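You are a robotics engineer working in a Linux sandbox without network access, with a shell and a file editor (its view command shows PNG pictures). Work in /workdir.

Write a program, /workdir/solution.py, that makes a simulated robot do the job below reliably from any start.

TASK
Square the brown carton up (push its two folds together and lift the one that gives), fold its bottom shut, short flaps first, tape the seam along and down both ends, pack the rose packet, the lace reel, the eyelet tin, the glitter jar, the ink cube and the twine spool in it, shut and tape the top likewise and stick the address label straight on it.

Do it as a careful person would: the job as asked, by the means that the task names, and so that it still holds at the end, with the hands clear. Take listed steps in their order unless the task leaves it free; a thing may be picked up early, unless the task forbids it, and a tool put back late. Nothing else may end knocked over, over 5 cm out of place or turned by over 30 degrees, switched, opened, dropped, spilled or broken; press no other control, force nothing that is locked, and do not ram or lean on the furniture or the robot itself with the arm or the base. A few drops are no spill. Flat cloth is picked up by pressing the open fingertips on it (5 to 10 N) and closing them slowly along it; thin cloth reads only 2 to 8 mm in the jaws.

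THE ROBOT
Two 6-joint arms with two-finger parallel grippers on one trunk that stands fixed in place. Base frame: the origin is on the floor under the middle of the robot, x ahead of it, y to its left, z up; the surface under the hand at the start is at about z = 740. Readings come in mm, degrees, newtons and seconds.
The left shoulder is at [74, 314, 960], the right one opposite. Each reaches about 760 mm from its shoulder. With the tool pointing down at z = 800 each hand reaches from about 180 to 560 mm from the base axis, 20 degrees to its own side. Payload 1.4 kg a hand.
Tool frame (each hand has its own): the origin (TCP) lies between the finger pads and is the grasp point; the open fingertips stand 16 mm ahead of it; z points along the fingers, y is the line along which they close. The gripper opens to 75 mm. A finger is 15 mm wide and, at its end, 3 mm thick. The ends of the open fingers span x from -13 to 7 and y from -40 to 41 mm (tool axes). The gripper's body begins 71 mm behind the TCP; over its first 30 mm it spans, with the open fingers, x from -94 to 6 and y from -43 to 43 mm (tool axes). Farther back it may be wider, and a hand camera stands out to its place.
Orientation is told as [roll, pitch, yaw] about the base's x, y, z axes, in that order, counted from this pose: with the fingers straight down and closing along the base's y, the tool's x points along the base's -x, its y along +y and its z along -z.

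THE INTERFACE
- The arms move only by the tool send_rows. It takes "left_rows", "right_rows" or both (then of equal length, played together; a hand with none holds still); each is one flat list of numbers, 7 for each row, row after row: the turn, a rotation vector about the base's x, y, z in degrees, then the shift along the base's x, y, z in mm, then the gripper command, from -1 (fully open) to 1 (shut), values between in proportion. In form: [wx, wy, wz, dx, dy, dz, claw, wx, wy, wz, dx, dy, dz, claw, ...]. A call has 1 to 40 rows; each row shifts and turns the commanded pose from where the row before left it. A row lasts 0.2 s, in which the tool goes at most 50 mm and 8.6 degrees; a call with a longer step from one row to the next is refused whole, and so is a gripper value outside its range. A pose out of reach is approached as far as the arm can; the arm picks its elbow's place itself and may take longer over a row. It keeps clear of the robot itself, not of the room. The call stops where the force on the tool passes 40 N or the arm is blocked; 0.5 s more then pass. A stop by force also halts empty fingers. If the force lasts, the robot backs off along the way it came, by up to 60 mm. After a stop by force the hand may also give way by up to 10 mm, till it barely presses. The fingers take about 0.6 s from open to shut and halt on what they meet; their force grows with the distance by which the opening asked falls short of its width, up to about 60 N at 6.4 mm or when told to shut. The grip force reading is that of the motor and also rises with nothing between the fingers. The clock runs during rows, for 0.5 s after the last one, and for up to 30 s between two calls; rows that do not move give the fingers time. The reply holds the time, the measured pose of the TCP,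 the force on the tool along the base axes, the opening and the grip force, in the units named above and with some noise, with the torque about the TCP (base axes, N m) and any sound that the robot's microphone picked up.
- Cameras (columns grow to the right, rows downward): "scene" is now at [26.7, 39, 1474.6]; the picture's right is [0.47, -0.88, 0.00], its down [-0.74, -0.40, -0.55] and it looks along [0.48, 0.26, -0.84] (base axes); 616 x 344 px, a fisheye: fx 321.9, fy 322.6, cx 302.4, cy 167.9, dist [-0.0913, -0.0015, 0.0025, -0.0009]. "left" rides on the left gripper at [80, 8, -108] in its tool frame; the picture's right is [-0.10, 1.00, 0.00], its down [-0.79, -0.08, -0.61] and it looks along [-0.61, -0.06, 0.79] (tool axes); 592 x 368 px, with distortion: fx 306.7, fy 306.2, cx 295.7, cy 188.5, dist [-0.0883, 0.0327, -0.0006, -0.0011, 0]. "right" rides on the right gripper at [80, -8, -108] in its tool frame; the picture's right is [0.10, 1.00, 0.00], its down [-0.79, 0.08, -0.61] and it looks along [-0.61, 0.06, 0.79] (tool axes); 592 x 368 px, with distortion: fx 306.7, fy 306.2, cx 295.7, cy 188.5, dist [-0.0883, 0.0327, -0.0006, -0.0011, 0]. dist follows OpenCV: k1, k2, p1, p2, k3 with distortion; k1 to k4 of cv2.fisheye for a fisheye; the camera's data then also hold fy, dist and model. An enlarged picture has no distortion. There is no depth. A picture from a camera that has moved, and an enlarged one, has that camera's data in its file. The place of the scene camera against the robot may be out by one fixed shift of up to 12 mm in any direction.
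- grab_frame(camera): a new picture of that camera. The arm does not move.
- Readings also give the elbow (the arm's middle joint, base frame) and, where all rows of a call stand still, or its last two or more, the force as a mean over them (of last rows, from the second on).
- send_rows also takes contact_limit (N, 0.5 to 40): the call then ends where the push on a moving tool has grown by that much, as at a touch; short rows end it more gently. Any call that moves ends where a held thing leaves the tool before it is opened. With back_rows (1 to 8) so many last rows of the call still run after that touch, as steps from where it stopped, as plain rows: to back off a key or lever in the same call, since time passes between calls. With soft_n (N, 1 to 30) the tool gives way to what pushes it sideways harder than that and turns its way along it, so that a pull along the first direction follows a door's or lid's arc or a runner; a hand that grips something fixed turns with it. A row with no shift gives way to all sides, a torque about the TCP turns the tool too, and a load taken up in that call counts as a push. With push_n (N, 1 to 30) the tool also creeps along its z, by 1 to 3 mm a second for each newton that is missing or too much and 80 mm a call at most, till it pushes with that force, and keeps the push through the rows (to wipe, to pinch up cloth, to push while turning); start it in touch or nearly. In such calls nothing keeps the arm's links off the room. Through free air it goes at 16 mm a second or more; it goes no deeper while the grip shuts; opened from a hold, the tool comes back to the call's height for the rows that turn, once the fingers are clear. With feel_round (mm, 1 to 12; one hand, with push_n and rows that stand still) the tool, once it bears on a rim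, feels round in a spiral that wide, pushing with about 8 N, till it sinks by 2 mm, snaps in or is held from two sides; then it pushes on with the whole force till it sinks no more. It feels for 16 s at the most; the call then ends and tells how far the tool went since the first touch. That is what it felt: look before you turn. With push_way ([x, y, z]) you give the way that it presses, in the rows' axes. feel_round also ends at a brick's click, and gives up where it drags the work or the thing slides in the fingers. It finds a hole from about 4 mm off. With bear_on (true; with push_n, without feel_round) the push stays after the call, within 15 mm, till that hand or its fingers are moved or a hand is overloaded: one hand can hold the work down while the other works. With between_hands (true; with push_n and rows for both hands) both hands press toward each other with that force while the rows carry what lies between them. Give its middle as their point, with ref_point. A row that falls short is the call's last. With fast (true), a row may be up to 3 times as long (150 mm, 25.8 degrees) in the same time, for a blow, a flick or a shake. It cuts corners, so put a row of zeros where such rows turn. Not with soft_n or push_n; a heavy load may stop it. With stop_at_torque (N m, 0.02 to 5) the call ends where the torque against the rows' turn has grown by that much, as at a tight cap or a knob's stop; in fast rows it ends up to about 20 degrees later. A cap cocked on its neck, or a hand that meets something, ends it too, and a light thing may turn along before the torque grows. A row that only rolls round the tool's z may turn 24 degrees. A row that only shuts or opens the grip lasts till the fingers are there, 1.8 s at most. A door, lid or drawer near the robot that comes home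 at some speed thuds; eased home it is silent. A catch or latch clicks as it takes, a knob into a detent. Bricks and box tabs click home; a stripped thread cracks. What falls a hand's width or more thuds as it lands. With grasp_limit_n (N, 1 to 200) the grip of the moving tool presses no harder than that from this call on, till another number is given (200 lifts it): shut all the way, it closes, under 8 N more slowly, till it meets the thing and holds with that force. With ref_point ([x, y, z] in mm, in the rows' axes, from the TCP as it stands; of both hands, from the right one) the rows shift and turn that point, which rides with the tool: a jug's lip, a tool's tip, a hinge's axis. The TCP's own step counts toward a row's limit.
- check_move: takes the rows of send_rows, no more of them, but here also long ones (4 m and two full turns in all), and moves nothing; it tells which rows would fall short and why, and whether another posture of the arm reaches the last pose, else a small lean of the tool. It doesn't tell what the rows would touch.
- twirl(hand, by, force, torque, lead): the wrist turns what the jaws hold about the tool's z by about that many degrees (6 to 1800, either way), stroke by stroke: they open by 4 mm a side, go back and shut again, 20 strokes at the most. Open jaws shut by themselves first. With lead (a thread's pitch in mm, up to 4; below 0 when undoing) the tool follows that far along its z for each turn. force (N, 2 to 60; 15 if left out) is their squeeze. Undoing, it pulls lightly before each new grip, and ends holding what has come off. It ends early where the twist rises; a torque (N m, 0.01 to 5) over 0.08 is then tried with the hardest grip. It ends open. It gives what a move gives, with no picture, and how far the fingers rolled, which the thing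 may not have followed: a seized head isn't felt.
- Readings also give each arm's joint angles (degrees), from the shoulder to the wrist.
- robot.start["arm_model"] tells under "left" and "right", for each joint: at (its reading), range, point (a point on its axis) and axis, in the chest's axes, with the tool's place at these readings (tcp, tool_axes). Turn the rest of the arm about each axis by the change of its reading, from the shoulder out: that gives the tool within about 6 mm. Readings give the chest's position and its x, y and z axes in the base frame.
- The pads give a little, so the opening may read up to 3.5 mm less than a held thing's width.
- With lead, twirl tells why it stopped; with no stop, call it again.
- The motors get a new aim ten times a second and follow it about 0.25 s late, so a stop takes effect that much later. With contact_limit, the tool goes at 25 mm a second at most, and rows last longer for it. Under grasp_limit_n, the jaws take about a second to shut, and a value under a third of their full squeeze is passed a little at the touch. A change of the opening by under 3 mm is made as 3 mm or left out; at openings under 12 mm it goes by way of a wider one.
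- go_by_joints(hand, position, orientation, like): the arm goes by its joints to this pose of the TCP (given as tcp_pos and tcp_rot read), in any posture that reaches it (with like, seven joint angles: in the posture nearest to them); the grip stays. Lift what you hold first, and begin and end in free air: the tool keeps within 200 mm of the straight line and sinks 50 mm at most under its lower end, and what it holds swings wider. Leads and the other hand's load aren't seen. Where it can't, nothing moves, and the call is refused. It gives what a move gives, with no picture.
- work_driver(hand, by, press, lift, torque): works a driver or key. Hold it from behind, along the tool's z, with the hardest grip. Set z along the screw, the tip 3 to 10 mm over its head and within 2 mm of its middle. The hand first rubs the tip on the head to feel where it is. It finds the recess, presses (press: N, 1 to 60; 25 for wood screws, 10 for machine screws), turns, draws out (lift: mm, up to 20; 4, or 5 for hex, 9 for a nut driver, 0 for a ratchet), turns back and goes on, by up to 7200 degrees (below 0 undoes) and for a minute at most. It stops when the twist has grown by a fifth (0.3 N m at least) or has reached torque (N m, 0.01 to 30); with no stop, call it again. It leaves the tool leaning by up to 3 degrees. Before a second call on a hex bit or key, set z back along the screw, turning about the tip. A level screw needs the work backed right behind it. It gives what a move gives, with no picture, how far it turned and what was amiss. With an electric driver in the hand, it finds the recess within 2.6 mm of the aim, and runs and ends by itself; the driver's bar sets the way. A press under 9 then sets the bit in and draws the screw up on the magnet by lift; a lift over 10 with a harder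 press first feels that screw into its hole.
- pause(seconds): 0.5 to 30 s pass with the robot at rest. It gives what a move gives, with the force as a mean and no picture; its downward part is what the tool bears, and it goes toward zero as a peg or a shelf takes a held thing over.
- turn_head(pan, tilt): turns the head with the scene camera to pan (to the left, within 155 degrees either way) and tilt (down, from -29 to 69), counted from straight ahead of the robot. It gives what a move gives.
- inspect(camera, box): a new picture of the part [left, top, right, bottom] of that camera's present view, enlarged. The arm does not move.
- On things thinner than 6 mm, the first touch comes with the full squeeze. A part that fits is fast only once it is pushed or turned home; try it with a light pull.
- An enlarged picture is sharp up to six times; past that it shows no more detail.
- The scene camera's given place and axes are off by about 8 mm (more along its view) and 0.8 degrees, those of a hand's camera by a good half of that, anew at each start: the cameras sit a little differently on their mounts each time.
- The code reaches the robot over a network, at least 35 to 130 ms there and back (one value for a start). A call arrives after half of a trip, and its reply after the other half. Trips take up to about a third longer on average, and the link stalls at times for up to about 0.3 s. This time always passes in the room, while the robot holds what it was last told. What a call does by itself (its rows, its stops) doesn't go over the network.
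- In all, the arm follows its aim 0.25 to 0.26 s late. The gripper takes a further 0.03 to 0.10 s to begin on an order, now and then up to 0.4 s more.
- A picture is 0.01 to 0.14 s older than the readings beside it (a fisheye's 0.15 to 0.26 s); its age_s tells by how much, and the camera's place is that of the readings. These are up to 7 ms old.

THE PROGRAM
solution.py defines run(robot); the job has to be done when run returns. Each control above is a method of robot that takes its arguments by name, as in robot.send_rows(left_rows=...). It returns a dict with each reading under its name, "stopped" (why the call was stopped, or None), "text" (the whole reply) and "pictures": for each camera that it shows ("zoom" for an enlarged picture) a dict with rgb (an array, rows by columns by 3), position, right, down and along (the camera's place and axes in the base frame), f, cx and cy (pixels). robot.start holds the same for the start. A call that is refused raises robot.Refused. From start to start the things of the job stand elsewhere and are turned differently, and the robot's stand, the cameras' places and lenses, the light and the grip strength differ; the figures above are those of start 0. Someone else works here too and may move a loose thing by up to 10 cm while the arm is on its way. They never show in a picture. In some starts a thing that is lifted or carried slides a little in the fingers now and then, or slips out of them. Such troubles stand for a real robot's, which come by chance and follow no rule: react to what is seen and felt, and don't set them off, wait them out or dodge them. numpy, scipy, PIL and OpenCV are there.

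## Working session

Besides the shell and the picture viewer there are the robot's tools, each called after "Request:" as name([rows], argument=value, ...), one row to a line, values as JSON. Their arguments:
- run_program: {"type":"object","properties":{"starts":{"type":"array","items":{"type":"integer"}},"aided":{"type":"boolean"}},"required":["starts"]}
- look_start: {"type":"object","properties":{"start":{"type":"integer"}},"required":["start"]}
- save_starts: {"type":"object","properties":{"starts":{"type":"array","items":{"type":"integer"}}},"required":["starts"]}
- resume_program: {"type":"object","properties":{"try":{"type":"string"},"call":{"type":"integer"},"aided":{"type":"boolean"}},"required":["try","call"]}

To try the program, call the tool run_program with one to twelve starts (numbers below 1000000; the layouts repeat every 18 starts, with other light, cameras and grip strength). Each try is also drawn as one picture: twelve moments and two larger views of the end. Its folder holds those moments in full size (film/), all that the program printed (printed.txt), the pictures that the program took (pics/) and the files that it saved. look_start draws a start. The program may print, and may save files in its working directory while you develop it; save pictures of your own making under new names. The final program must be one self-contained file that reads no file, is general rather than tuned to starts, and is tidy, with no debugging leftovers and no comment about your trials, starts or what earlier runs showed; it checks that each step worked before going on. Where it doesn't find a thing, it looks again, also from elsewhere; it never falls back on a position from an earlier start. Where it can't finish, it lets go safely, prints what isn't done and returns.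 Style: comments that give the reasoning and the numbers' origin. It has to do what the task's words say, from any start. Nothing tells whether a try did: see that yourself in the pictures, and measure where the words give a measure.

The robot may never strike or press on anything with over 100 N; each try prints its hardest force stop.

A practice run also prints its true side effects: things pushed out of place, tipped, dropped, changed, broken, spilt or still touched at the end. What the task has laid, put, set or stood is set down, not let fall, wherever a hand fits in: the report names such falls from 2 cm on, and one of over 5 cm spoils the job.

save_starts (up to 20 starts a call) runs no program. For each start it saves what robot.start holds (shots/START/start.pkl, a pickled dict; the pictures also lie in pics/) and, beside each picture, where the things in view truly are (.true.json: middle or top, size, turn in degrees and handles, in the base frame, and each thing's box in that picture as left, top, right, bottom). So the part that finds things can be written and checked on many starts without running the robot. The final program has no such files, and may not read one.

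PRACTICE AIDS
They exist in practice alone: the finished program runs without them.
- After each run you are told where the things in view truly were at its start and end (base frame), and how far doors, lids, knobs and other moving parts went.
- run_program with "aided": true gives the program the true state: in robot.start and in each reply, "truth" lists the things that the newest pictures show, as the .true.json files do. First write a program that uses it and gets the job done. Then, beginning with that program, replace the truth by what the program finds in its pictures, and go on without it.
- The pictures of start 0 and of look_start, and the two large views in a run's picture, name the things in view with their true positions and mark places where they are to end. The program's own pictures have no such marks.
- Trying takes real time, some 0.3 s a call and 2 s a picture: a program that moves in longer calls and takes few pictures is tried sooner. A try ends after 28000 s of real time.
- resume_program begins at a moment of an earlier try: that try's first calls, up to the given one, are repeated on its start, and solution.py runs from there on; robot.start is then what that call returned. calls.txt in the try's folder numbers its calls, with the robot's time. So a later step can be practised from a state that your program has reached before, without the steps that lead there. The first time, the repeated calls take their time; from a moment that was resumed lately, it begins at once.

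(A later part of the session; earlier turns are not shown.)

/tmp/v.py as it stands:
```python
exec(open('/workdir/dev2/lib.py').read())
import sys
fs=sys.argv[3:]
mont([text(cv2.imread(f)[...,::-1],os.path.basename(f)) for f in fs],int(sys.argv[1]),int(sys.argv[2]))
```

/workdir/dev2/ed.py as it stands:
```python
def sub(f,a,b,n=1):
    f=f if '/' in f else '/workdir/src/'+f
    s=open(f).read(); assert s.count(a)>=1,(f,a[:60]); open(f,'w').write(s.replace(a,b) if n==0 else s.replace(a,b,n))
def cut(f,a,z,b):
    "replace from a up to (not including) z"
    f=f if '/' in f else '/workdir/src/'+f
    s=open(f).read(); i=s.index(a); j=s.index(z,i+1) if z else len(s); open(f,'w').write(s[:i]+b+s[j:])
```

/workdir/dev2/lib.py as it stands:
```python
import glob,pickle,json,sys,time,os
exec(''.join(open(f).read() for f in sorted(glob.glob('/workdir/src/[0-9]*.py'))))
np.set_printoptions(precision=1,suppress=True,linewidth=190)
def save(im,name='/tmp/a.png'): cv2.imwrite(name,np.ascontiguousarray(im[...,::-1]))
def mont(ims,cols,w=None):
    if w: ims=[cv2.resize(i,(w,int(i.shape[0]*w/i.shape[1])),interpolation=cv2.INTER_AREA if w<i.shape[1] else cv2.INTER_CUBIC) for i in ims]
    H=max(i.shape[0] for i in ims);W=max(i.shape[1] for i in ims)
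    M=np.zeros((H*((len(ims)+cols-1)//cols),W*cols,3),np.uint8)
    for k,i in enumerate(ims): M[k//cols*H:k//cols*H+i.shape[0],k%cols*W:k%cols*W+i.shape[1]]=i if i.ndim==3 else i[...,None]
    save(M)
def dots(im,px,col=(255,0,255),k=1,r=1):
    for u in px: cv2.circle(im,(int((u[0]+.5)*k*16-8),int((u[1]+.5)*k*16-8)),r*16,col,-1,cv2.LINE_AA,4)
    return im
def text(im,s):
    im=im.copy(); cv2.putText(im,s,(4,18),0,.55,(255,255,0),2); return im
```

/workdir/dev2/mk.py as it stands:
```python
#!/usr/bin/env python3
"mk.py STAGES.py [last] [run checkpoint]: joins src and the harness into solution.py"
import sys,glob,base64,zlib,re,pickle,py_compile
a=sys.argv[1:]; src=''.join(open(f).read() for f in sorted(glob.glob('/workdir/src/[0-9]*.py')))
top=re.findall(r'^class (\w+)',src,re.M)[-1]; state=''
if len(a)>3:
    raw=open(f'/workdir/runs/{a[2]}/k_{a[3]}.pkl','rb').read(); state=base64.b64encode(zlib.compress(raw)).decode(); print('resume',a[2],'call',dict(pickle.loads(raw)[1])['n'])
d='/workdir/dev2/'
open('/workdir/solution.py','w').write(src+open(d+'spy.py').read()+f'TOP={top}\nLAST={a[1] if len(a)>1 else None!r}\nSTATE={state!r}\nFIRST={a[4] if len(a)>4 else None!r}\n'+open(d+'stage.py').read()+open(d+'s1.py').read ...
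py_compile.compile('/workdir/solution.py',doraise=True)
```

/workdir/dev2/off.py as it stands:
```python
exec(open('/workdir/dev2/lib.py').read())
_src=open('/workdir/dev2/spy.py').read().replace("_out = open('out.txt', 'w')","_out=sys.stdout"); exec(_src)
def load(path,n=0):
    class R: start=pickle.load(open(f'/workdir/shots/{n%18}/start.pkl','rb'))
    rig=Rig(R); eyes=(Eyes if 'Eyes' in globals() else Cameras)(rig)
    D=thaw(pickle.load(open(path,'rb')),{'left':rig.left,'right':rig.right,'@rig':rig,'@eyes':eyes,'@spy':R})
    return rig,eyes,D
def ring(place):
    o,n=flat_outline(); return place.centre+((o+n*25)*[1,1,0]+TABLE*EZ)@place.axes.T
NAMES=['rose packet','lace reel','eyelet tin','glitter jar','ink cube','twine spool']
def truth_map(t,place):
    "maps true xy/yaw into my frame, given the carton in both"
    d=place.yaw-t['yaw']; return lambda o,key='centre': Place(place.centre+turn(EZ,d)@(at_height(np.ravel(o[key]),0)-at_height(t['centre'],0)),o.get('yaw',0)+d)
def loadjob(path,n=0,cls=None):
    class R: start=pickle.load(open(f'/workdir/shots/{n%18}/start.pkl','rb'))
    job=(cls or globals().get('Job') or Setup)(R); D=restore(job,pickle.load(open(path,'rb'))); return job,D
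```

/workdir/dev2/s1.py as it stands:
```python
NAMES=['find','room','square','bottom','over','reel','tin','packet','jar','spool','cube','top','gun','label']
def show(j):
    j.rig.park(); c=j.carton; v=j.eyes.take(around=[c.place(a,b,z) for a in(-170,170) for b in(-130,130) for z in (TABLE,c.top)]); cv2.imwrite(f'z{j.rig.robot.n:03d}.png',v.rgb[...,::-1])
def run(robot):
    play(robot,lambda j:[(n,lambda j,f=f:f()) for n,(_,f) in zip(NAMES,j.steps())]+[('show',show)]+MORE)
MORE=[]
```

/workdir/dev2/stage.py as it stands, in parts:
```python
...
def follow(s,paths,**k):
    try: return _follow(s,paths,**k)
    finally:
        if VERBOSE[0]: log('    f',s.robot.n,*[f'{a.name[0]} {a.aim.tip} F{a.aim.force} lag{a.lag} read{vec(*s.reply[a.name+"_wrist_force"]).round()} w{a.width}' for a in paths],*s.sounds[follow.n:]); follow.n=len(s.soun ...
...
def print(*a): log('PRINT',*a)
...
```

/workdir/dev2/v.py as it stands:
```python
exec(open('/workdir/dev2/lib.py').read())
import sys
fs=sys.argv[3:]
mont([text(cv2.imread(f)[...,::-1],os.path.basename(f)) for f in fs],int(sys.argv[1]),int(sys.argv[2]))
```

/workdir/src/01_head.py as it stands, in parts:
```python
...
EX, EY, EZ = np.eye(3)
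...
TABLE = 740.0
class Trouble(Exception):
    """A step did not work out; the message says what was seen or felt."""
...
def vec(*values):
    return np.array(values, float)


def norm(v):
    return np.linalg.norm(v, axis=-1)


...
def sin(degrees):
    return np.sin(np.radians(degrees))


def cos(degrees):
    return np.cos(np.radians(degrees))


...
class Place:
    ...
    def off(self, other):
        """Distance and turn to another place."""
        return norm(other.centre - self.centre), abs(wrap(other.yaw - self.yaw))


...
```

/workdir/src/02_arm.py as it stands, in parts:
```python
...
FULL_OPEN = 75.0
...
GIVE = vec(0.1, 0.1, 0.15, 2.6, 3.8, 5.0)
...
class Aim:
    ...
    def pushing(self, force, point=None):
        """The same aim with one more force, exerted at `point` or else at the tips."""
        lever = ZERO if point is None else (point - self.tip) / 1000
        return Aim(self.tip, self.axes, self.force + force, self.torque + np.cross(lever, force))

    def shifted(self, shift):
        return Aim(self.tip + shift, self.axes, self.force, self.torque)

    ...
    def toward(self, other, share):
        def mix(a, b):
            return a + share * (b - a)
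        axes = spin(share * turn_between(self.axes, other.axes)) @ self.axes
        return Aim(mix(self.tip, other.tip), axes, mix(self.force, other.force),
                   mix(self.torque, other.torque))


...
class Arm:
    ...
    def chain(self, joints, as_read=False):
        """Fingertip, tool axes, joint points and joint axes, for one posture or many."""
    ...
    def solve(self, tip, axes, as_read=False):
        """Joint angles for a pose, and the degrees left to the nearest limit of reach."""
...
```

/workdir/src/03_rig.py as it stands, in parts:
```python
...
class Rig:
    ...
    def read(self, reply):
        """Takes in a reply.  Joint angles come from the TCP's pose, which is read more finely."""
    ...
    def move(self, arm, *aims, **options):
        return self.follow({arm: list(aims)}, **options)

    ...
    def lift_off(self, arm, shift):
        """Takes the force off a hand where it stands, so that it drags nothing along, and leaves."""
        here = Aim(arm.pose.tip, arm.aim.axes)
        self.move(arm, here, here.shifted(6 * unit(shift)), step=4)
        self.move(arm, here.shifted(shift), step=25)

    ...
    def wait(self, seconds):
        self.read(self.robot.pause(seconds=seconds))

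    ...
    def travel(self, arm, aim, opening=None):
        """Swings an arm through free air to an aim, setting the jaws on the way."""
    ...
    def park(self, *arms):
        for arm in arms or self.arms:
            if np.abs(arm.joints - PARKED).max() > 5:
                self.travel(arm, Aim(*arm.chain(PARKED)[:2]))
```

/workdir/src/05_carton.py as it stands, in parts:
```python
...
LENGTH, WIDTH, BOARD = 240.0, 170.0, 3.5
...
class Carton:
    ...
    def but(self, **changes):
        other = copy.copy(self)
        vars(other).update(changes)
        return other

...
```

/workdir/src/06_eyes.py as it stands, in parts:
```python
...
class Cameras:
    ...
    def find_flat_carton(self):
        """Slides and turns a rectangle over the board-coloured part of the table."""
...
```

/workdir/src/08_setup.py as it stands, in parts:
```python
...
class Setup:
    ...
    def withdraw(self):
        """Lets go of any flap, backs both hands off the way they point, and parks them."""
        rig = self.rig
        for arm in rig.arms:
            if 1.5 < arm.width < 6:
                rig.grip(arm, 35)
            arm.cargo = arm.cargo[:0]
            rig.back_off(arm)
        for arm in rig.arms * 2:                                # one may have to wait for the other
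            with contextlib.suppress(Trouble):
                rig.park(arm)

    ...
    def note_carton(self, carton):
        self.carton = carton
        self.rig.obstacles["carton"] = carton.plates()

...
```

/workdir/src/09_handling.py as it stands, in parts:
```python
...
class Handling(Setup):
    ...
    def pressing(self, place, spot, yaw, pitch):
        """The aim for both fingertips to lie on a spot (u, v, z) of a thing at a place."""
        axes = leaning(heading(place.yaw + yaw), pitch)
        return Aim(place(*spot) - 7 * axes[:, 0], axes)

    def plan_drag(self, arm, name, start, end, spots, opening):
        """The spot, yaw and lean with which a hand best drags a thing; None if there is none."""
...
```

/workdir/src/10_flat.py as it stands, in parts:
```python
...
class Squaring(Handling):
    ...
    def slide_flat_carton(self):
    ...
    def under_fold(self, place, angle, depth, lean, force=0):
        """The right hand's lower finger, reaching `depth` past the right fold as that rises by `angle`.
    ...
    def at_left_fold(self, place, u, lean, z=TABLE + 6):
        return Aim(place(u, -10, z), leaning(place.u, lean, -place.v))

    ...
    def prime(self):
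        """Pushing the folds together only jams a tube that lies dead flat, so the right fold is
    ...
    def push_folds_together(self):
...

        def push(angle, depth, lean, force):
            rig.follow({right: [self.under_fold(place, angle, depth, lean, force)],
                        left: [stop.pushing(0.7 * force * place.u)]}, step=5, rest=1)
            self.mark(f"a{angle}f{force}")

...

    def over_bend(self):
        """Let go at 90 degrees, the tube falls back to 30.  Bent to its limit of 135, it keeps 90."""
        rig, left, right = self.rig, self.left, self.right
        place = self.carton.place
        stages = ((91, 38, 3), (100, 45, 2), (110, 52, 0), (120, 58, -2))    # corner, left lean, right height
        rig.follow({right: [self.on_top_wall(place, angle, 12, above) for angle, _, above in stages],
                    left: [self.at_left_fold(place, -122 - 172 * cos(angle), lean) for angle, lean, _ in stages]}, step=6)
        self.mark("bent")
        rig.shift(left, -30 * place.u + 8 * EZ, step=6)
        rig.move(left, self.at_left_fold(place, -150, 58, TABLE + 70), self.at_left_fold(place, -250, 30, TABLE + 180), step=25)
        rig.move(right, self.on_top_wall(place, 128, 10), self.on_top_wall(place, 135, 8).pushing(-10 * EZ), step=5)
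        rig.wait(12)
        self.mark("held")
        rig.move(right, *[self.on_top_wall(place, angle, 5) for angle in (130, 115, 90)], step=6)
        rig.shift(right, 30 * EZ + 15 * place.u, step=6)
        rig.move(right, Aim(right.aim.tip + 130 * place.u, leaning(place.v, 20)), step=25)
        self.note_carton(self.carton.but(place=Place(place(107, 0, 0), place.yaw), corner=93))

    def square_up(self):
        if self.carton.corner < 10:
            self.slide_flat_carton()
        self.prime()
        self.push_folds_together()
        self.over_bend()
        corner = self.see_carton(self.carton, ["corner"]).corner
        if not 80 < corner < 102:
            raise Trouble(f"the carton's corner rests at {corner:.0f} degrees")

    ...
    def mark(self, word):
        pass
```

```bash
cd /workdir; grep -v "^    f" runs/074_start1/out.txt | cut -c1-230; echo; grep -v "^    f" runs/074_start7/out.txt | cut -c1-230
```

```text
 ok calibrate 69 t129
 ok survey 77 t129
== find call 77 t129
  pick eyelet tin left 0 True 50.8 score 0.78 83
  put [465. 296.]
  flat [457.4  11.7] -78.0 [454.0, 7.0, 742.0]
  drag [457.4  11.7] -78.0 [422. -10.] -90.0 (((110.0, -70, 753.0), np.float64(122.4090039054139), 20), 75.0, 8)
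  flat [423.9  -3.1] -86.8 [420.0, -7.0, 742.0]
  drag [423.9  -3.1] -86.8 [422. -10.] -90.0 (((110.0, -70, 753.0), np.float64(127.36712936444552), 20), 75.0, 8)
  flat [425.2  -6.5] -88.9 [421.0, -11.0, 742.0]
 ok make_room 116 t218
== room call 116 t218
  flat [425.2  -6.5] -88.9 [421.0, -11.0, 742.0]
  @ pinned 133 t246 [426.0, -12.0, 742.0] -90.0 0 | l [-1.2 -2.3  0.7] F[ 1. -2. 13.] w74.0 | r [-1.4  0.6 -0.4] F[ 2.  0. -1.] w75.1
  @ primed 139 t257 [425.0, -9.0, 742.0] -89.0 0 rw=14.1 lw=14.1 | l [-1.5 -1.2  0.5] F[ 1. -3. 13.] w74.2 | r [ 1.7 -4.2 -2.4] F[-2. -2. -2.] w75.1
  @ stop 148 t273 [424.0, -6.0, 750.0] -89.0 4 rw=4.8 lw=4.8 | l [0.7 0.1 0.6] F[ 2.  1. 10.] w0.0 | r [ 0.5 -3.1 -2.4] F[ 0. -0. -1.] w75.1
  @ a32f4 151 t278 [425.0, -5.0, 750.0] -89.0 4 rw=18 lw=18 | l [ 0.1 -0.   0.6] F[ 4.  3. 10.] w0.0 | r [ 1.2 -8.7 -4.8] F[ 2. -9.  1.] w75.1
  @ a32f9 153 t279 [424.0, -6.0, 742.0] -89.0 0 rw=29 lw=29 | l [-0.2  0.4  0.7] F[-2.  6. 10.] w0.0 | r [ 0.8 -0.6  0.1] F[-1. -5. -0.] w75.1
  @ a35f5 156 t285 [424.0, -4.0, 759.0] -89.0 8 rw=16.7 lw=16.7 | l [ 0.1 -0.4  1.1] F[-0.  4.  9.] w0.0 | r [1.3 6.1 3.4] F[-0. -0. -2.] w75.1
  @ a37f6 158 t288 [424.0, -4.0, 764.0] -89.0 11 rw=16.7 lw=16.7 | l [ 0.2 -0.1  0.9] F[ 0.  4. 12.] w0.0 | r [2.  9.2 4.3] F[ 3. -2. -1.] w75.1
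  @ a40f6 160 t290 [425.0, -3.0, 770.0] -89.0 14 rw=16.7 lw=16.7 | l [ 0.2 -0.1  0.9] F[ 0.  2. 11.] w0.0 | r [ 1.4 11.   3.2] F[ 0. -1. -1.] w75.1
  @ a50f5 162 t292 [425.0, -1.0, 778.0] -89.0 18 rw=17.6 lw=17.6 | l [ 0.2 -0.   0.7] F[-0.  2. 11.] w0.0 | r [1.9 4.  1.9] F[ 2. -4.  2.] w75.1
  @ a62f4 164 t294 [424.0, 0.0, 781.0] -89.0 19 rw=24.9 lw=24.9 | l [0.4 0.3 0.4] F[-2.  3. 11.] w0.0 | r [-0.5 -7.2  4.5] F[  1. -16.   9.] w75.1
   ! stopped 165 stopped in row 12 (right hand): the force on the tool passed its limit at 46 N (the readings are fro
PRINT At 297 s: a move was cut short (stopped in row 12 (right hand): the force on the tool passed its limit at 46 N (the readings are from after the stop); the commanded pose is now the measured one).
 line 1725, in square_up  line 1699, in push_folds_together  line 2405, in follow  line 420, in follow
  @ trouble 166 t297 [422.0, 5.0, 781.0] -90.0 18 rw=47.6 lw=47.7 | l [0. 0. 0.] F[0. 2. 0.] w0.0 | r [0. 0. 0.] F[  0. -10.  12.] w75.1
  @ pinned 184 t338 [431.0, 76.0, 757.0] -94.0 7 rw=7.4 | l [-1.  -2.3  0.3] F[ 0.  3. 13.] w74.3 | r [ 2.6  3.1 -3.5] F[ 1. -2.  8.] w74.9
  @ primed 192 t351 [431.0, 76.0, 757.0] -94.0 7 rw=7.4 | l [-1.1 -2.4  0.4] F[-0.  1. 13.] w74.3 | r [-1.7 10.3  6.6] F[-2.  2.  0.] w75.1
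   ! stopped 200 stopped in row 1 (left hand): the force on the tool passed its limit at 41 N (the readings are from 
PRINT At 366 s: a move was cut short (stopped in row 1 (left hand): the force on the tool passed its limit at 41 N (the readings are from after the stop); the commanded pose is now the measured one).
 line 1725, in square_up  line 1676, in push_folds_together  line 438, in settle  line 2405, in follow  line 420, in follow
  @ trouble 201 t366 [431.0, 56.0, 754.0] -96.0 5 lbf=-4.8 fbf=5.3 ftf=2.2 rtf=3.1 | l [0. 0. 0.] F[ 1.  3. 12.] w0.0 | r [-1.   6.5  0.9] F[-2.  0.  1.] w75.1
  File "solution.py", line 1725, in square_up
  File "solution.py", line 1676, in push_folds_together
  File "solution.py", line 438, in settle
  File "solution.py", line 2405, in follow
  File "solution.py", line 420, in follow
<run_path>.Trouble: a move was cut short (stopped in row 1 (left hand): the force on the tool passed its limit at 41 N (the readings are from after the stop); the commanded pose is now the measured on
  @ fail 206 t380 [427.0, 65.0, 755.0] -95.0 6
== fail call 206 t380
real 381

 ok calibrate 69 t133
 ok survey 77 t133
== find call 77 t133
  pick ink cube left 40 True 49.9 score 0.47 83
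  put [497. 328.]
  pick glitter jar left 35 True 44.0 score 0.60 95
  put [385. 304.]
  pick twine spool left 0 True 45.4 score 0.90 106
  put [337. 216.]
  pick eyelet tin left 0 True 51.0 score 0.74 117
  put [313. 312.]
  flat [360.2  34.7] -103.6 [348.0, 33.0, 742.0]
  drag [360.2  34.7] -103.6 [405.  40.] -90.0 (((110.0, -70, 753.0), np.float64(163.12519786406884), 20), 75.0, 8)
  flat [408.8  41.8] -92.4 [396.0, 40.0, 742.0]
 ok make_room 136 t268
== room call 136 t268
  flat [408.8  41.8] -92.3 [396.0, 40.0, 742.0]
  @ pinned 156 t298 [401.0, 40.0, 742.0] -93.0 0 | l [-0.1  0.1  0.9] F[-0.  0. 15.] w74.2 | r [-0.6 -0.6 -0.1] F[ 0.  0. -1.] w75.0
  @ primed 163 t310 [400.0, 42.0, 742.0] -92.0 0 lw=14 | l [-0.7  1.   0.7] F[-0.  0. 15.] w74.2 | r [ 0.2 -3.1 -1.7] F[-0. -4.  1.] w75.0
  @ stop 175 t329 [400.0, 43.0, 750.0] -92.0 4 lw=4.8 | l [-0.1 -0.3  0.6] F[0. 0. 8.] w0.0 | r [ 0.1 -2.7 -3.3] F[ 1. -1. -0.] w75.0
  @ a32f4 178 t333 [400.0, 44.0, 744.0] -92.0 1 lw=25 | l [-0.3 -0.2  1. ] F[0. 2. 7.] w0.0 | r [-0.3 -6.1 -5.1] F[-0. -7.  2.] w75.0
  @ a32f9 180 t334 [400.0, 44.0, 742.0] -92.0 0 lw=28.9 | l [-0.2  0.8  0.5] F[1. 5. 8.] w0.0 | r [ 0.5 -2.8 -1.6] F[ 1. -8.  2.] w75.0
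  @ a35f5 183 t340 [400.0, 45.0, 759.0] -92.0 8 lw=16.7 | l [-0.3 -0.1  1. ] F[3. 4. 7.] w0.0 | r [-0.7  4.5  3.2] F[-2. -0. -1.] w75.0
  @ a37f6 185 t343 [400.0, 45.0, 764.0] -92.0 11 lw=16.6 | l [-0.2  0.4  0.5] F[-2.  3.  8.] w0.0 | r [0.7 9.1 3.9] F[-2.  0. -1.] w75.0
  @ a40f6 187 t345 [401.0, 47.0, 771.0] -92.0 14 lw=16.2 | l [-0.2  0.4  0.5] F[-3.  3.  9.] w0.0 | r [ 1.7 11.3  3.3] F[-0. -2. -1.] w75.0
  @ a50f5 189 t347 [400.0, 48.0, 776.0] -92.0 17 lw=18.4 | l [-0.4  0.   1. ] F[2. 3. 8.] w0.0 | r [-1.1  0.4  1.6] F[ 1. -6.  2.] w75.0
  @ a62f4 191 t349 [400.0, 48.0, 778.0] -92.0 18 lw=26.4 | l [ 0.  -0.1  0.6] F[2. 3. 7.] w0.0 | r [ -3.9 -10.    4.8] F[  1. -20.  14.] w75.2
   ! stopped 192 stopped in row 11 (right hand): the force on the tool passed its limit at 42 N (the readings are fro
PRINT At 352 s: a move was cut short (stopped in row 11 (right hand): the force on the tool passed its limit at 42 N (the readings are from after the stop); the commanded pose is now the measured one).
 line 1725, in square_up  line 1699, in push_folds_together  line 2405, in follow  line 420, in follow
  @ trouble 193 t352 [399.0, 53.0, 779.0] -93.0 17 lw=49.4 | l [0. 0. 0.] F[-0.  2.  2.] w0.0 | r [0. 0. 0.] F[-0. -9. 11.] w75.0
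  @ pinned 215 t395 [403.0, 94.0, 742.0] -94.0 0 lw=4.3 | l [-0.9 -0.5  0.4] F[ 1.  1. 13.] w74.2 | r [ 0.7  1.2 -3.4] F[ 0. -4. 10.] w74.9
  @ primed 223 t408 [403.0, 94.0, 742.0] -94.0 0 lw=4.3 | l [-1.  -0.5  0.4] F[ 1. -0. 12.] w74.2 | r [ 1.4 11.8  4.8] F[-2.  1.  1.] w75.0
  @ stop 235 t427 [401.0, 75.0, 742.0] -94.0 0 lw=2.1 | l [-1.4 -1.4  1.9] F[ 1.  8. 30.] w0.0 | r [1.9 7.7 0.4] F[0. 1. 0.] w75.0
  @ a32f4 238 t431 [401.0, 74.0, 742.0] -94.0 0 lw=2.1 | l [-1.1 -1.6  2.2] F[ 3.  9. 28.] w0.0 | r [-2.2  9.1  2.5] F[ 0. -1.  0.] w75.0
  @ a35f5 241 t437 [400.0, 73.0, 742.0] -94.0 0 lw=2.1 | l [-0.7 -2.   2.2] F[ 1. 10. 30.] w0.0 | r [-0.5 13.5  2. ] F[-0. -0. -2.] w75.0
  @ a37f6 243 t440 [400.0, 73.0, 742.0] -94.0 0 lw=2.1 | l [-1.  -1.8  1.9] F[ 2.  9. 28.] w0.0 | r [-0.8 19.3  1.5] F[ 0. -0. -1.] w75.0
  @ a40f6 245 t442 [400.0, 73.0, 742.0] -94.0 0 lw=2.1 | l [-0.9 -2.2  2.2] F[ 3.  9. 28.] w0.0 | r [-1.  21.8 -1. ] F[ 0. -0. -2.] w75.0
  @ a50f5 247 t444 [400.0, 72.0, 742.0] -94.0 0 lw=2.1 | l [-1.2 -3.   2.3] F[ 2.  9. 28.] w0.0 | r [-0.3 19.  -2.5] F[ 1. -1. -1.] w75.0
  @ a62f4 249 t446 [400.0, 72.0, 742.0] -94.0 0 lw=2.1 | l [-1.3 -3.4  2.3] F[ 2.  8. 28.] w0.0 | r [-1.4 17.2 -1.6] F[-3. -1. -0.] w75.0
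  @ square 251 t450 [400.0, 72.0, 742.0] -94.0 0 | l [-2.6 -8.   2. ] F[-1.  3. 11.] w0.0 | r [-2.5 15.1 -2.3] F[-4. -2. -2.] w75.0
  @ bent 253 t454 [398.0, -12.0, 742.0] -94.0 0 | l [-2.3 -4.1  2.6] F[ 1.  3. 10.] w0.0 | r [-3.7 10.  -3.8] F[-1. -0.  1.] w75.0
  @ held 258 t473 [398.0, -2.0, 742.0] -94.0 0 | l [  5.1   2.8 -13.3] F[ 1. -0. -1.] w0.0 | r [ -1.8   5.1 -10.8] F[-1.  0.  0.] w75.0
PRINT At 487 s: the carton does not look as it should.
 line 1727, in square_up  line 2426, in see_carton  line 1744, in see_carton
  @ trouble 267 t487 [398.0, -2.0, 742.0] -94.0 0
  File "solution.py", line 2436, in attempt
  File "solution.py", line 1233, in attempt
  File "solution.py", line 1727, in square_up
  File "solution.py", line 2426, in see_carton
  File "solution.py", line 1744, in see_carton
<run_path>.Trouble: the carton does not look as it should
  @ fail 268 t487 [398.0, -2.0, 742.0] -94.0 0
== fail call 268 t487
real 469
```

```bash
cd /workdir; for f in $(grep -l "@ a24" runs/*/out.txt); do echo $f; grep "@ primed\|@ stop\|@ a[0-9]\|@ square\|@ bent\|@ held" $f | cut -c1-200; done | tail -32; python3 dev2/v.py 3 500 runs/074_start1/m15[36]_*.png runs/074_start1/m16[0246]_*.png
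```

```text
  @ a16 152 t276 [393.0, 38.0, 752.0] -89.0 5 lw=4.8 | l [0.3 0.2 0.8] F[-1.  1.  9.] w0.0 | r [0.2 2.  1.6] F[-3. -1. -1.] w75.0
  @ a16 154 t280 [393.0, 38.0, 751.0] -89.0 5 lw=4.8 | l [0.4 0.3 0.9] F[-0.  4.  7.] w0.0 | r [-1.1  3.   0.4] F[ 2. -5.  1.] w75.0
  @ a24 156 t282 [393.0, 39.0, 757.0] -89.0 7 lw=4.9 | l [0.4 0.5 0.6] F[-0.  5.  6.] w0.0 | r [-1.3 -1.9 -1.5] F[  3. -10.   1.] w75.0
  @ a32 158 t284 [392.0, 40.0, 763.0] -89.0 10 lw=5.2 | l [0.3 0.6 0.3] F[-2.  5. 10.] w0.0 | r [-2.6 -8.9 -2.8] F[ -0. -11.  -1.] w75.0
  @ a45 160 t286 [392.0, 40.0, 760.0] -90.0 9 lw=21.5 | l [0.2 0.9 0.7] F[2. 3. 9.] w0.0 | r [ -4.  -16.4  -0.3] F[ -2. -13.   3.] w75.0
  @ a60 162 t288 [391.0, 40.0, 762.0] -90.0 10 lw=34.2 | l [0.3 0.9 0.6] F[-2.  3.  9.] w0.0 | r [ -8.5 -28.5   5.4] F[ -1. -26.  17.] w75.2
  @ square 164 t292 [393.0, 41.0, 745.0] -90.0 0 lw=91.9 | l [ 1.2  4.1 -2.7] F[ 1.  1. -2.] w0.0 | r [-2.8  6.9  4.3] F[-3. -4.  1.] w75.0
  @ bent 166 t297 [400.0, -46.0, 744.0] -88.0 1 lw=120.9 rw=120.9 | l [ 2.7  3.4 -2.4] F[-1.  2. -0.] w0.0 | r [-4.5 -0.2  3.2] F[-2. -1.  2.] w75.0
  @ held 171 t316 [405.0, -74.0, 742.0] -88.0 0 rw=135 | l [-0.7 -1.3  0.4] F[ 1.  0. -0.] w0.0 | r [0.4 2.9 0.8] F[-1. -0.  5.] w75.0
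runs/062_start0/out.txt
  @ primed 139 t259 [393.0, 37.0, 742.0] -89.0 0 lw=14.1 | l [-1.5  0.4  0.3] F[ 1. -1. 13.] w74.0 | r [ 2.5 -1.4 -3.1] F[-1. -2. -0.] w75.0
  @ stop 150 t278 [392.0, 40.0, 750.0] -89.0 4 lw=4.8 | l [0.6 0.7 0.9] F[-0. -1.  9.] w0.0 | r [ 0.9 -1.  -1.5] F[ 0. -1. -1.] w75.0
  @ a16 152 t281 [391.0, 41.0, 751.0] -89.0 4 lw=4.8 | l [0.2 0.2 1. ] F[3. 2. 8.] w0.0 | r [1.2 2.6 0.8] F[ 2. -2. -2.] w75.0
  @ a16 154 t284 [391.0, 41.0, 752.0] -89.0 5 lw=4.8 | l [0.3 0.8 0.8] F[-2.  3.  8.] w0.0 | r [-0.3  5.5  2.4] F[ 1. -4. -1.] w75.0
  @ a17 156 t285 [391.0, 41.0, 743.0] -90.0 0 lw=17.4 | l [-0.   1.1  0.5] F[3. 7. 7.] w0.0 | r [-1.   6.6  2.8] F[  3. -11.  -1.] w75.0
  @ a24 158 t287 [391.0, 41.0, 742.0] -89.0 0 lw=24.9 | l [0.3 1.  0.5] F[-3.  5.  6.] w0.0 | r [-0.4  7.9  1.5] F[-0. -8. -0.] w75.0
  @ a32 160 t289 [392.0, 40.0, 744.0] -89.0 1 lw=31 | l [0.1 0.5 0.3] F[ 2.  6. 12.] w0.0 | r [0.9 6.9 2.2] F[-0. -5. -0.] w75.0
  @ a45 162 t291 [391.0, 40.0, 746.0] -89.0 2 lw=41 | l [0.3 0.2 1.2] F[3. 2. 6.] w0.0 | r [-0.2  2.1  1.2] F[-4. -4.  0.] w75.0
  @ a60 164 t294 [392.0, 39.0, 744.0] -89.0 1 lw=58.3 | l [0.1 0.5 1. ] F[-1.  1.  7.] w0.0 | r [0.8 2.5 1.7] F[-5. -4. -0.] w75.0
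  @ square 166 t298 [390.0, 41.0, 747.0] -91.0 2 lw=90.1 | l [-0.1  4.2 -1.6] F[0. 1. 0.] w0.0 | r [-0.2  1.6  2.3] F[-2. -3. -1.] w75.0
  @ bent 168 t302 [400.0, -44.0, 743.0] -88.0 1 lw=120.2 rw=120.2 | l [ 1.6  5.3 -3.1] F[-1.  3.  0.] w0.0 | r [-2.4 -0.6  3.3] F[ 1. -1.  3.] w75.0
  @ held 173 t322 [404.0, -74.0, 742.0] -87.0 0 rw=135 | l [-0.9  0.7 -1.2] F[ 1.  0. -1.] w0.0 | r [1.  2.9 0.2] F[-1.  0.  6.] w75.0
runs/073_start1/out.txt
  @ primed 143 t264 [422.0, -11.0, 742.0] -89.0 0 rw=14.7 lw=14.7 | l [-0.1 -0.9  0.6] F[-0. -1. 13.] w74.2 | r [ 0.7 -2.6 -2.2] F[-2. -1. -2.] w75.1
  @ stop 152 t281 [422.0, -8.0, 750.0] -89.0 4 rw=4.8 lw=4.8 | l [ 0.3 -0.4  0.6] F[ 2.  2. 11.] w0.0 | r [ 1.  -1.2 -1.9] F[-1.  0.  1.] w75.1
  @ a16 154 t284 [421.0, -7.0, 751.0] -89.0 5 rw=4.8 lw=4.8 | l [ 0.4 -0.1  0.9] F[-0.  3.  8.] w0.0 | r [ 0.6  2.3 -0.1] F[ 3. -4. -0.] w75.1
  @ a16 156 t286 [421.0, -7.0, 753.0] -89.0 6 rw=4.8 lw=4.8 | l [ 0.4 -0.   0.8] F[-2.  4.  8.] w0.0 | r [0.4 6.1 0.8] F[-4. -4. -0.] w75.1
  @ a17 158 t288 [421.0, -6.0, 764.0] -89.0 10 rw=4.8 lw=4.8 | l [ 0.1 -0.3  1.2] F[2. 7. 5.] w0.0 | r [-0.8 23.8  8.1] F[-1. -5.  1.] w75.1
  @ a24 160 t289 [421.0, -6.0, 771.0] -89.0 14 rw=4.8 lw=4.8 | l [ 0.5 -0.9  1. ] F[-2.  5.  6.] w0.0 | r [-0.5 27.4  8.4] F[-4. -0. -1.] w75.1
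  @ a32 162 t291 [421.0, -5.0, 776.0] -89.0 16 rw=4.8 lw=4.8 | l [ 0.8 -0.8  0.7] F[-2.  2.  7.] w0.0 | r [-0.1 18.2  4.4] F[-1. -1. -2.] w75.1
  @ a45 164 t293 [421.0, -1.0, 786.0] -89.0 21 rw=4.8 lw=4.8 | l [ 0.8 -1.2  1. ] F[-0.  1.  8.] w0.0 | r [-0.4  8.4  1.1] F[-0. -1. -2.] w75.1
  @ a60 166 t296 [421.0, 4.0, 798.0] -89.0 28 rw=4.8 lw=4.8 | l [ 0.8 -1.1  0.9] F[-0.  2.  9.] w0.0 | r [-1.4 -0.2  0. ] F[ 1. -6.  2.] w75.1
```

View /tmp/a.png

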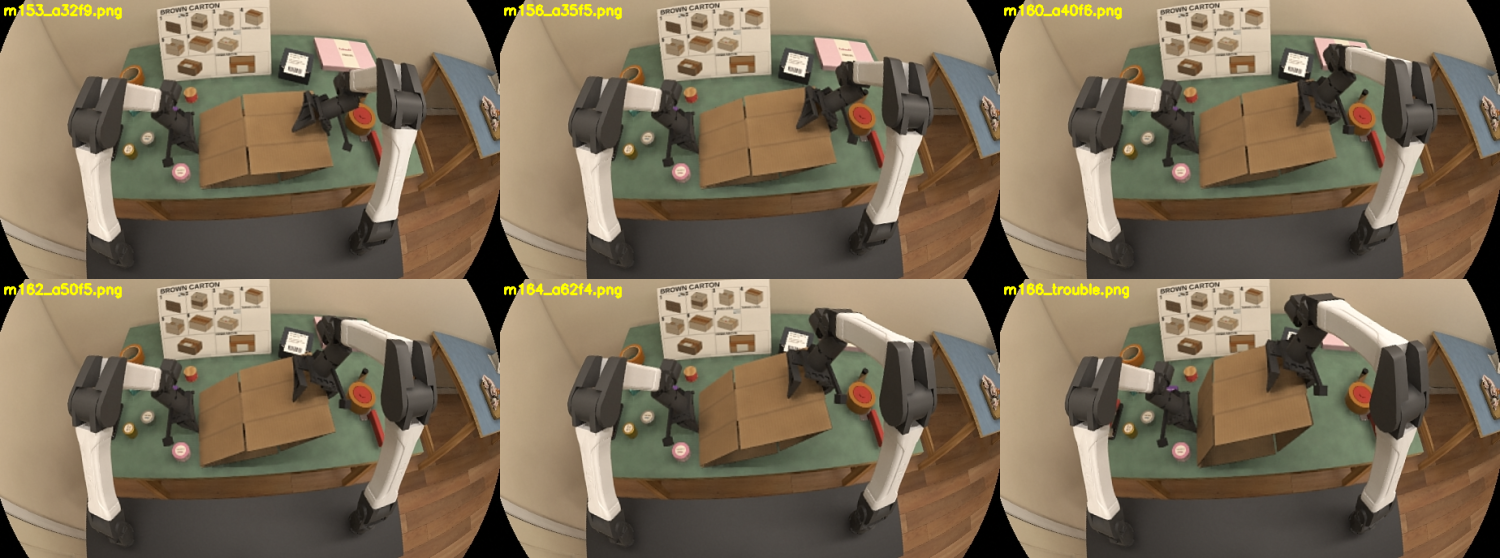

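```bash
cd /workdir/dev2; cat > sim.py <<'E'
"planar frictionless model of the push"
exec(open('/workdir/dev2/off.py').read())
from scipy.optimize import minimize
job,D=loadjob(f'/workdir/runs/074_start1/k_room.pkl',1); P=job.carton.place; arm=job.right
def wrenchC(aim):
    q=arm.solve(aim.tip,aim.axes)[0]; tip,_,pts,piv=arm.chain(q); J=np.c_[np.cross(piv,tip-pts)@P.u,np.cross(piv,tip-pts)@EZ,piv@P.v]   # mm,mm,rad
    return J.T@(J*np.radians(GIVE)[:,None])/1000
def simulate(stages,err=(0,0,0),Ty=300,k=1400,verbose=True):
    th,ph,st=np.radians(4.8),np.radians(4),np.radians(4.8); d=np.zeros(3); prev=job.under_fold(P,16,22,52); out=[]
    for s in stages:
        nxt=job.under_fold(P,*s)
        for a in np.linspace(0,1,9)[1:]:
            aim=prev.toward(nxt,a); C=wrenchC(aim)+np.diag([1e-3,.2,1e-7]); K=np.linalg.inv(C); L=np.linalg.cholesky(C)
            w=vec(aim.force@P.u,aim.force[2],1000*aim.torque@P.v); lam=np.arctan2(-aim.axes[:,2]@P.u,-aim.axes[2,2])
            p0=vec((aim.tip-P(-120,0,0))@P.u,aim.tip[2]-TABLE-3.5,lam)+vec(err[0],err[1],np.radians(err[2])); cmd=p0+C@w
            def geo(x):
                th,ph=x[0]/100,x[1]/100; h=cmd+L@x[2:]; e=lambda a:vec(np.cos(a),np.sin(a))
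                B=240*e(ph); Cc=B+170*e(ph+th); z=vec(-np.sin(h[2]),-np.cos(h[2])); y=vec(-np.cos(h[2]),np.sin(h[2]))
                lo=h[:2]-37.5*y; up=h[:2]+39*y; dep=(lo-Cc)@z; pen=[]
                pen.append(3.5-(Cc-lo)@y if dep>0 else 3.5-(lo-B)@vec(np.sin(ph+th),-np.cos(ph+th)))
                pen.append(3.5-(lo-B)@vec(np.sin(ph+th),-np.cos(ph+th))); pen.append(dep+3.5-87); pen.append(3.5-(up-Cc)@vec(-np.sin(ph),np.cos(ph))); pen.append(-240*ph)
                return th,ph,h,Cc,dep,np.maximum(pen,0)
            def E(x):
                th,ph,h,Cc,dep,pen=geo(x); dl=th-st; ce=.5*k*dl**2 if abs(k*dl)<Ty else Ty*abs(dl)-Ty**2/2/k
                return ce+1.0*Cc[1]/2+.5*x[2:]@x[2:]+.5*30*pen@pen
            x=minimize(E,np.r_[th*100,ph*100,d],method='BFGS',options=dict(gtol=1e-3)).x; d=x[2:]; th,ph,h,Cc,dep,pen=geo(x); st=max(st,min(th-Ty/k,.58*th))
        prev=nxt; out.append((round(np.degrees(th)),round(np.degrees(ph))))
        if verbose: print(s,'th %.1f ph %.1f depth %.0f lag'%(np.degrees(th),np.degrees(ph),dep),(h-p0)*(-1,1,57.3),'contacts',30*pen)
    return out
if __name__=='__main__':
    head=[(22,45,55),(30,60,55),(32,84,54,4),(32,84,54,9)]
    simulate(head+[(35,50,42,5),(37,29,30,6),(40,14,20,6),(50,14,20,5),(62,14,20,4)])
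    new=head+[(30,68,45,2),(30,46,35,2),(30,29,25,4),(30,14,14,12),(38,14,14,11),(48,14,14,8),(60,13,14,6),(75,12,14,4),(90,11,14,3)]
    print(); simulate(new)
    for err in ((5,0,0),(-5,0,0),(0,4,0),(0,-4,0),(0,0,3),(0,0,-3),(-5,4,3),(5,-4,-3)): print(err,simulate(new,err,verbose=False)[3:])
E
time python3 sim.py
```

```text
(22, 45, 55) th 4.9 ph 7.5 depth 51 lag [-0.7 -1.  -0.3] contacts [0.5 0.  0.  0.  0. ]
(30, 60, 55) th 4.9 ph 11.1 depth 73 lag [-0.6 -0.9 -0.2] contacts [0.5 0.  0.  0.  0. ]
(32, 84, 54, 4) th 30.0 ph 0.8 depth 84 lag [-1.7 -1.7 -0.6] contacts [2.7 0.  5.  0.  0. ]
(32, 84, 54, 9) th 32.8 ph -0.0 depth 84 lag [1.8 1.5 0.6] contacts [2.5 0.  6.4 0.  1. ]
(35, 50, 42, 5) th 19.6 ph 8.3 depth 69 lag [5.6 3.  1.8] contacts [0.6 0.  0.  0.  0. ]
(37, 29, 30, 6) th 19.8 ph 10.5 depth 59 lag [9.4 3.6 2.8] contacts [0.6 0.  0.  0.  0. ]
(40, 14, 20, 6) th 12.4 ph 17.0 depth 58 lag [10.3  5.3  3.5] contacts [9.7 0.  0.  8.5 0. ]
(50, 14, 20, 5) th 10.0 ph 23.6 depth 76 lag [12.4  5.7  4.1] contacts [7.3 0.  0.  7.2 0. ]
(62, 14, 20, 4) th 11.2 ph 28.3 depth 84 lag [3.  7.9 2.1] contacts [16.1  0.   8.  11.3  0. ]

(22, 45, 55) th 4.9 ph 7.5 depth 51 lag [-0.7 -1.  -0.3] contacts [0.5 0.  0.  0.  0. ]
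(30, 60, 55) th 4.9 ph 11.1 depth 73 lag [-0.6 -0.9 -0.2] contacts [0.5 0.  0.  0.  0. ]
(32, 84, 54, 4) th 30.0 ph 0.8 depth 84 lag [-1.7 -1.7 -0.6] contacts [2.7 0.  5.  0.  0. ]
(32, 84, 54, 9) th 32.8 ph -0.0 depth 84 lag [1.8 1.5 0.6] contacts [2.5 0.  6.4 0.  1. ]
(30, 68, 45, 2) th 19.6 ph 5.3 depth 78 lag [1.6 0.7 0.5] contacts [0.6 0.  0.  0.  0. ]
(30, 46, 35, 2) th 19.8 ph 5.6 depth 58 lag [2.  0.7 0.6] contacts [0.6 0.  0.  0.  0. ]
(30, 29, 25, 4) th 22.4 ph 4.4 depth 38 lag [0.5 1.4 0.5] contacts [8.1 0.  0.  5.9 0. ]
(30, 14, 14, 12) th 32.4 ph -0.0 depth 17 lag [4.9 3.3 1.8] contacts [14.2  0.   0.   9.9  2.2]
(38, 14, 14, 11) th 41.5 ph -0.0 depth 19 lag [8.3 4.7 2.8] contacts [12.   0.   0.  10.8  3.2]
(48, 14, 14, 8) th 51.5 ph -0.0 depth 19 lag [9.  3.5 2.8] contacts [6.7 0.  0.  6.6 1.9]
(60, 13, 14, 6) th 62.3 ph 0.4 depth 18 lag [7.9 1.4 2.3] contacts [3.2 0.  0.  2.4 0. ]
(75, 12, 14, 4) th 75.1 ph 1.2 depth 17 lag [3.4 0.6 1. ] contacts [0.  2.7 0.  2.1 0. ]
(90, 11, 14, 3) th 90.9 ph 1.5 depth 16 lag [1.8 0.1 0.5] contacts [0.  1.9 0.  1.  0. ]
(5, 0, 0) [(28, 2), (16, 6), (16, 7), (16, 8), (-8, 23), (-6, 26), (-5, 30), (-8, 35), (-42, 55), (-62, 68)]
(-5, 0, 0) [(34, 0), (20, 6), (16, 8), (5, 15), (-14, 27), (-12, 30), (-11, 33), (-29, 45), (-49, 58), (-66, 71)]
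(0, 4, 0) [(33, 1), (20, 6), (20, 6), (20, 6), (34, 0), (43, 0), (52, 0), (60, 2), (73, 3), (89, 3)]
(0, -4, 0) [(31, 0), (19, 5), (18, 6), (24, 3), (30, 0), (39, 0), (50, 0), (63, 0), (77, 0), (92, 0)]
(0, 0, 3) [(31, 0), (18, 5), (19, 6), (19, 7), (-5, 22), (-2, 25), (-1, 28), (-3, 33), (-45, 56), (-63, 68)]
(0, 0, -3) [(34, 0), (19, 6), (15, 9), (29, 0), (31, 0), (40, 0), (51, 0), (63, 0), (77, 0), (91, 1)]
(-5, 4, 3) [(33, 0), (20, 6), (20, 6), (18, 8), (-6, 24), (-3, 26), (-1, 29), (-3, 34), (-46, 57), (-64, 70)]
(5, -4, -3) [(29, 1), (18, 6), (16, 7), (21, 4), (29, 0), (38, 0), (48, 0), (61, 0), (76, 0), (91, 0)]
real	0m7.670s
user	0m7.665s
sys	0m0.100s
```

```bash
cd /workdir/dev2; cat > t1.py <<'E'
__name__='x'; exec(open('/workdir/dev2/sim.py').read())
U=job.under_fold
def uf(P,angle,depth,lean,force=0,out=0): return U(P,angle,depth,lean,force).shifted(out*P.u)
job.under_fold=uf
dep=lambda l,c=0:(75*sin(l)-5-c)/cos(l)
errs=((0,0,0),(6,0,0),(-6,0,0),(0,4,0),(0,-4,0),(0,0,3),(0,0,-3),(-5,4,3),(5,4,3),(5,-4,-3),(-5,-4,3))
for top,L,F in ((33,10,10),(36,10,10),(36,12,9),(36,8,9)):
    head=[(22,45,55),(30,60,55),(top,84,86-top,4),(top,84,86-top,9)]
    new=head+[(top,dep(l),l,0,o) for l,o in ((42,4),(32,8),(22,10),(L,10))]+[(top,dep(L),L,F),(top+8,dep(L),L,F-1),(top+18,dep(L),L,7),(65,dep(L+2),L+2,5),(78,dep(L+4),L+4,4),(90,dep(14),14,3)]
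    print(top,L,F)
    for err in errs: print('  ',err,*['%d/%d'%o for o in simulate(new,err,verbose=False)[3:]])
E
time python3 t1.py
```

```text
33 10 10
   (0, 0, 0) 34/0 20/6 20/5 21/4 21/4 35/0 44/0 54/0 67/0 79/1 92/1
   (6, 0, 0) 28/2 16/7 16/6 16/5 16/6 35/0 43/0 51/1 63/1 76/1 90/1
   (-6, 0, 0) 35/0 21/6 21/6 21/5 22/5 35/0 44/0 55/0 70/0 82/0 94/1
   (0, 4, 0) 34/1 20/6 21/5 21/5 21/4 37/0 46/0 54/1 65/2 78/2 91/2
   (0, -4, 0) 32/0 19/6 20/5 20/4 21/3 33/0 42/0 53/0 67/0 81/0 93/0
   (0, 0, 3) 32/0 19/6 19/5 20/5 20/4 36/0 45/0 54/0 65/1 78/1 92/1
   (0, 0, -3) 35/0 21/6 21/5 22/4 21/4 34/0 43/0 53/0 68/0 80/0 92/0
   (-5, 4, 3) 34/0 21/6 21/6 21/5 22/5 38/0 47/0 56/0 66/2 79/2 92/3
   (5, 4, 3) 28/2 16/7 16/6 16/6 16/6 25/6 39/3 47/4 60/4 74/3 88/3
   (5, -4, -3) 31/1 18/6 19/5 19/4 18/4 32/0 41/0 51/0 66/0 79/0 92/0
   (-5, -4, 3) 31/0 19/6 19/6 19/5 20/6 34/0 43/0 54/0 69/0 82/0 95/0
36 10 10
   (0, 0, 0) 37/0 22/6 22/6 23/5 23/4 38/0 47/0 57/0 67/0 79/1 92/1
   (6, 0, 0) 32/2 19/7 19/6 20/5 19/5 38/0 47/0 54/1 63/1 76/1 90/1
   (-6, 0, 0) 39/0 23/6 24/6 24/6 25/5 38/0 48/0 59/0 70/0 82/0 94/1
   (0, 4, 0) 37/0 22/7 22/6 23/5 24/4 40/0 49/0 57/1 65/2 78/2 91/2
   (0, -4, 0) 36/0 22/6 22/6 22/5 23/4 36/0 45/0 56/0 67/0 81/0 93/0
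   (0, 0, 3) 35/0 21/6 21/6 21/6 22/5 40/0 48/0 57/0 65/1 78/1 92/1
   (0, 0, -3) 39/0 23/7 24/5 24/5 25/4 37/0 46/0 57/0 68/0 80/0 92/0
   (-5, 4, 3) 37/0 22/7 23/6 23/6 23/6 42/0 50/0 59/1 66/2 79/2 92/3
   (5, 4, 3) 32/2 19/7 19/6 19/6 19/6 34/3 43/3 51/4 60/4 74/3 88/3
   (5, -4, -3) 36/1 21/6 22/5 22/4 21/4 35/0 44/0 54/0 66/0 79/0 92/0
   (-5, -4, 3) 34/0 21/6 21/6 21/6 22/6 38/0 47/0 58/0 69/0 82/0 95/0
36 12 9
   (0, 0, 0) 37/0 22/6 22/6 23/5 23/5 38/0 47/0 57/0 67/0 80/0 92/1
   (6, 0, 0) 32/2 19/7 19/6 20/5 20/5 36/1 44/1 54/1 63/1 77/1 90/1
   (-6, 0, 0) 39/0 23/6 24/6 24/6 25/5 38/0 48/0 59/0 70/0 82/0 94/1
   (0, 4, 0) 37/0 22/7 22/6 23/5 23/5 40/0 48/0 56/1 65/2 78/2 91/2
   (0, -4, 0) 36/0 22/6 22/6 22/5 23/5 36/0 45/0 56/0 67/0 81/0 93/0
   (0, 0, 3) 35/0 21/6 21/6 21/6 22/5 39/0 48/0 56/1 65/2 79/1 92/1
   (0, 0, -3) 39/0 23/7 24/5 24/5 25/3 37/0 46/0 57/0 68/0 80/0 92/0
   (-5, 4, 3) 37/0 22/7 23/6 23/6 23/6 41/0 50/0 58/1 66/2 80/2 92/3
   (5, 4, 3) 32/2 19/7 19/6 19/6 20/5 28/6 38/5 50/4 60/4 74/3 88/3
   (5, -4, -3) 36/1 21/6 22/5 22/4 22/4 35/0 44/0 55/0 66/0 79/0 92/0
   (-5, -4, 3) 34/0 21/6 21/6 21/6 22/6 37/0 47/0 58/0 69/0 83/0 95/0
36 8 9
   (0, 0, 0) 37/0 22/6 22/6 23/5 24/4 38/0 47/0 57/0 67/0 79/1 92/1
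   (6, 0, 0) 32/2 19/7 19/6 20/5 19/6 38/0 46/0 55/1 64/1 76/1 90/1
   (-6, 0, 0) 39/0 23/6 24/6 24/6 25/5 38/0 47/0 59/0 70/0 82/0 94/1
   (0, 4, 0) 37/0 22/7 22/6 23/5 23/5 40/0 48/0 57/1 66/2 78/2 91/2
   (0, -4, 0) 36/0 22/6 22/6 22/5 23/4 36/0 45/0 56/0 67/0 80/0 93/0
   (0, 0, 3) 35/0 21/6 21/6 21/6 22/5 39/0 47/0 58/0 66/1 78/1 92/1
   (0, 0, -3) 39/0 23/7 24/5 24/5 24/4 37/0 45/0 57/0 68/0 80/0 92/0
   (-5, 4, 3) 37/0 22/7 23/6 23/6 24/6 41/0 50/0 59/0 67/2 79/2 92/3
   (5, 4, 3) 32/2 19/7 19/6 19/6 19/6 31/4 42/3 52/3 61/4 74/3 88/3
   (5, -4, -3) 36/1 21/6 22/5 22/4 21/5 35/0 43/0 54/0 65/0 79/0 92/0
   (-5, -4, 3) 34/0 21/6 21/6 21/6 23/6 37/0 46/0 58/0 69/0 82/0 95/0
real	0m35.511s
user	0m35.582s
sys	0m0.071s
```

```bash
cd /workdir/dev2; cat > e.py <<'E'
exec(open('/workdir/dev2/ed.py').read())
f='10_flat.py'
cut(f,'        def push(angle','    def over_bend','''        def push(aim):
            rig.follow({right: [aim], left: [stop.pushing(0.7 * norm(aim.force) * place.u)]}, step=5, rest=1)
            self.mark("push")

        def capping(angle, lean, force=0):
            return self.under_fold(place, angle, (FULL_OPEN * sin(lean) - 5) / cos(lean), lean, force)

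        # The first push is the hardest, and the fold would slide up a bare finger.  So it is taken
        # into the corner between finger and palm.  Still flat, the tube stops the hand 15 mm short.
        rig.move(right, self.under_fold(place, 22, 45, 55), self.under_fold(place, 32, 60, 54), step=6)
        for force in (5, 10, 16, 24):
            push(self.under_fold(place, 36, 84, 51, force))
            if right.lag @ place.u < 3:
                break
        else:
            raise Trouble("the carton does not open")
        rig.wait(3)
        # It outgrows the jaws.  From here on the upper fingertip lies on the top wall and keeps the
        # tube from tipping; that locks itself unless the hand is nearly upright before it pushes.
        rig.follow({right: [capping(34, lean).shifted(out * place.u) for lean, out in ((42, 4), (32, 8), (22, 10), (10, 10))],
                    left: [stop]}, step=8)
        self.mark("upright")
        for stage in ((34, 10, 10), (43, 10, 9), (54, 10, 7), (65, 12, 5)):
            push(capping(*stage))
        if right.lag @ place.u > 8:
            raise Trouble("the carton tips instead of opening")
        rig.follow({right: [capping(78, 14, 4), capping(90, 14, 3)],
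                    left: [self.at_left_fold(place, -124, lean).pushing(2 * place.u) for lean in (30, 36)]}, step=6)
        self.mark("square")

''')
cut(f,'    def square_up','        self.prime()','''    def press_flat(self):
        """After a failed go the tube may gape; it is slid and opened only from flat."""
        rig, arm = self.rig, self.right
        rig.park()
        self.note_carton(self.carton.but(place=self.eyes.find_flat_carton(), corner=30))
        place = self.carton.place
        plan = self.plan_drag(arm, "carton", place, place, [(WIDTH / 2 + 25, 0, TABLE + 13)], FULL_OPEN)
        if plan:
            aim = self.pressing(place, *plan)
            rig.travel(arm, aim.shifted(130 * EZ), FULL_OPEN)
            rig.move(arm, aim.shifted(3 * EZ), step=8, rest=15)
            rig.lift_off(arm, 70 * EZ)
        self.note_carton(self.carton.but(corner=2))

    def square_up(self):
        if self.carton.corner > 10:
            self.press_flat()
        self.slide_flat_carton()
''')
sub('08_setup.py','''        for arm in rig.arms:
            if 1.5''','''        for arm in rig.arms[::-1]:                              # the left hand tends to be the one that holds
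            if 1.5''')
E
python3 e.py; ./mk.py s1.py show
```

```text
(no output)
```

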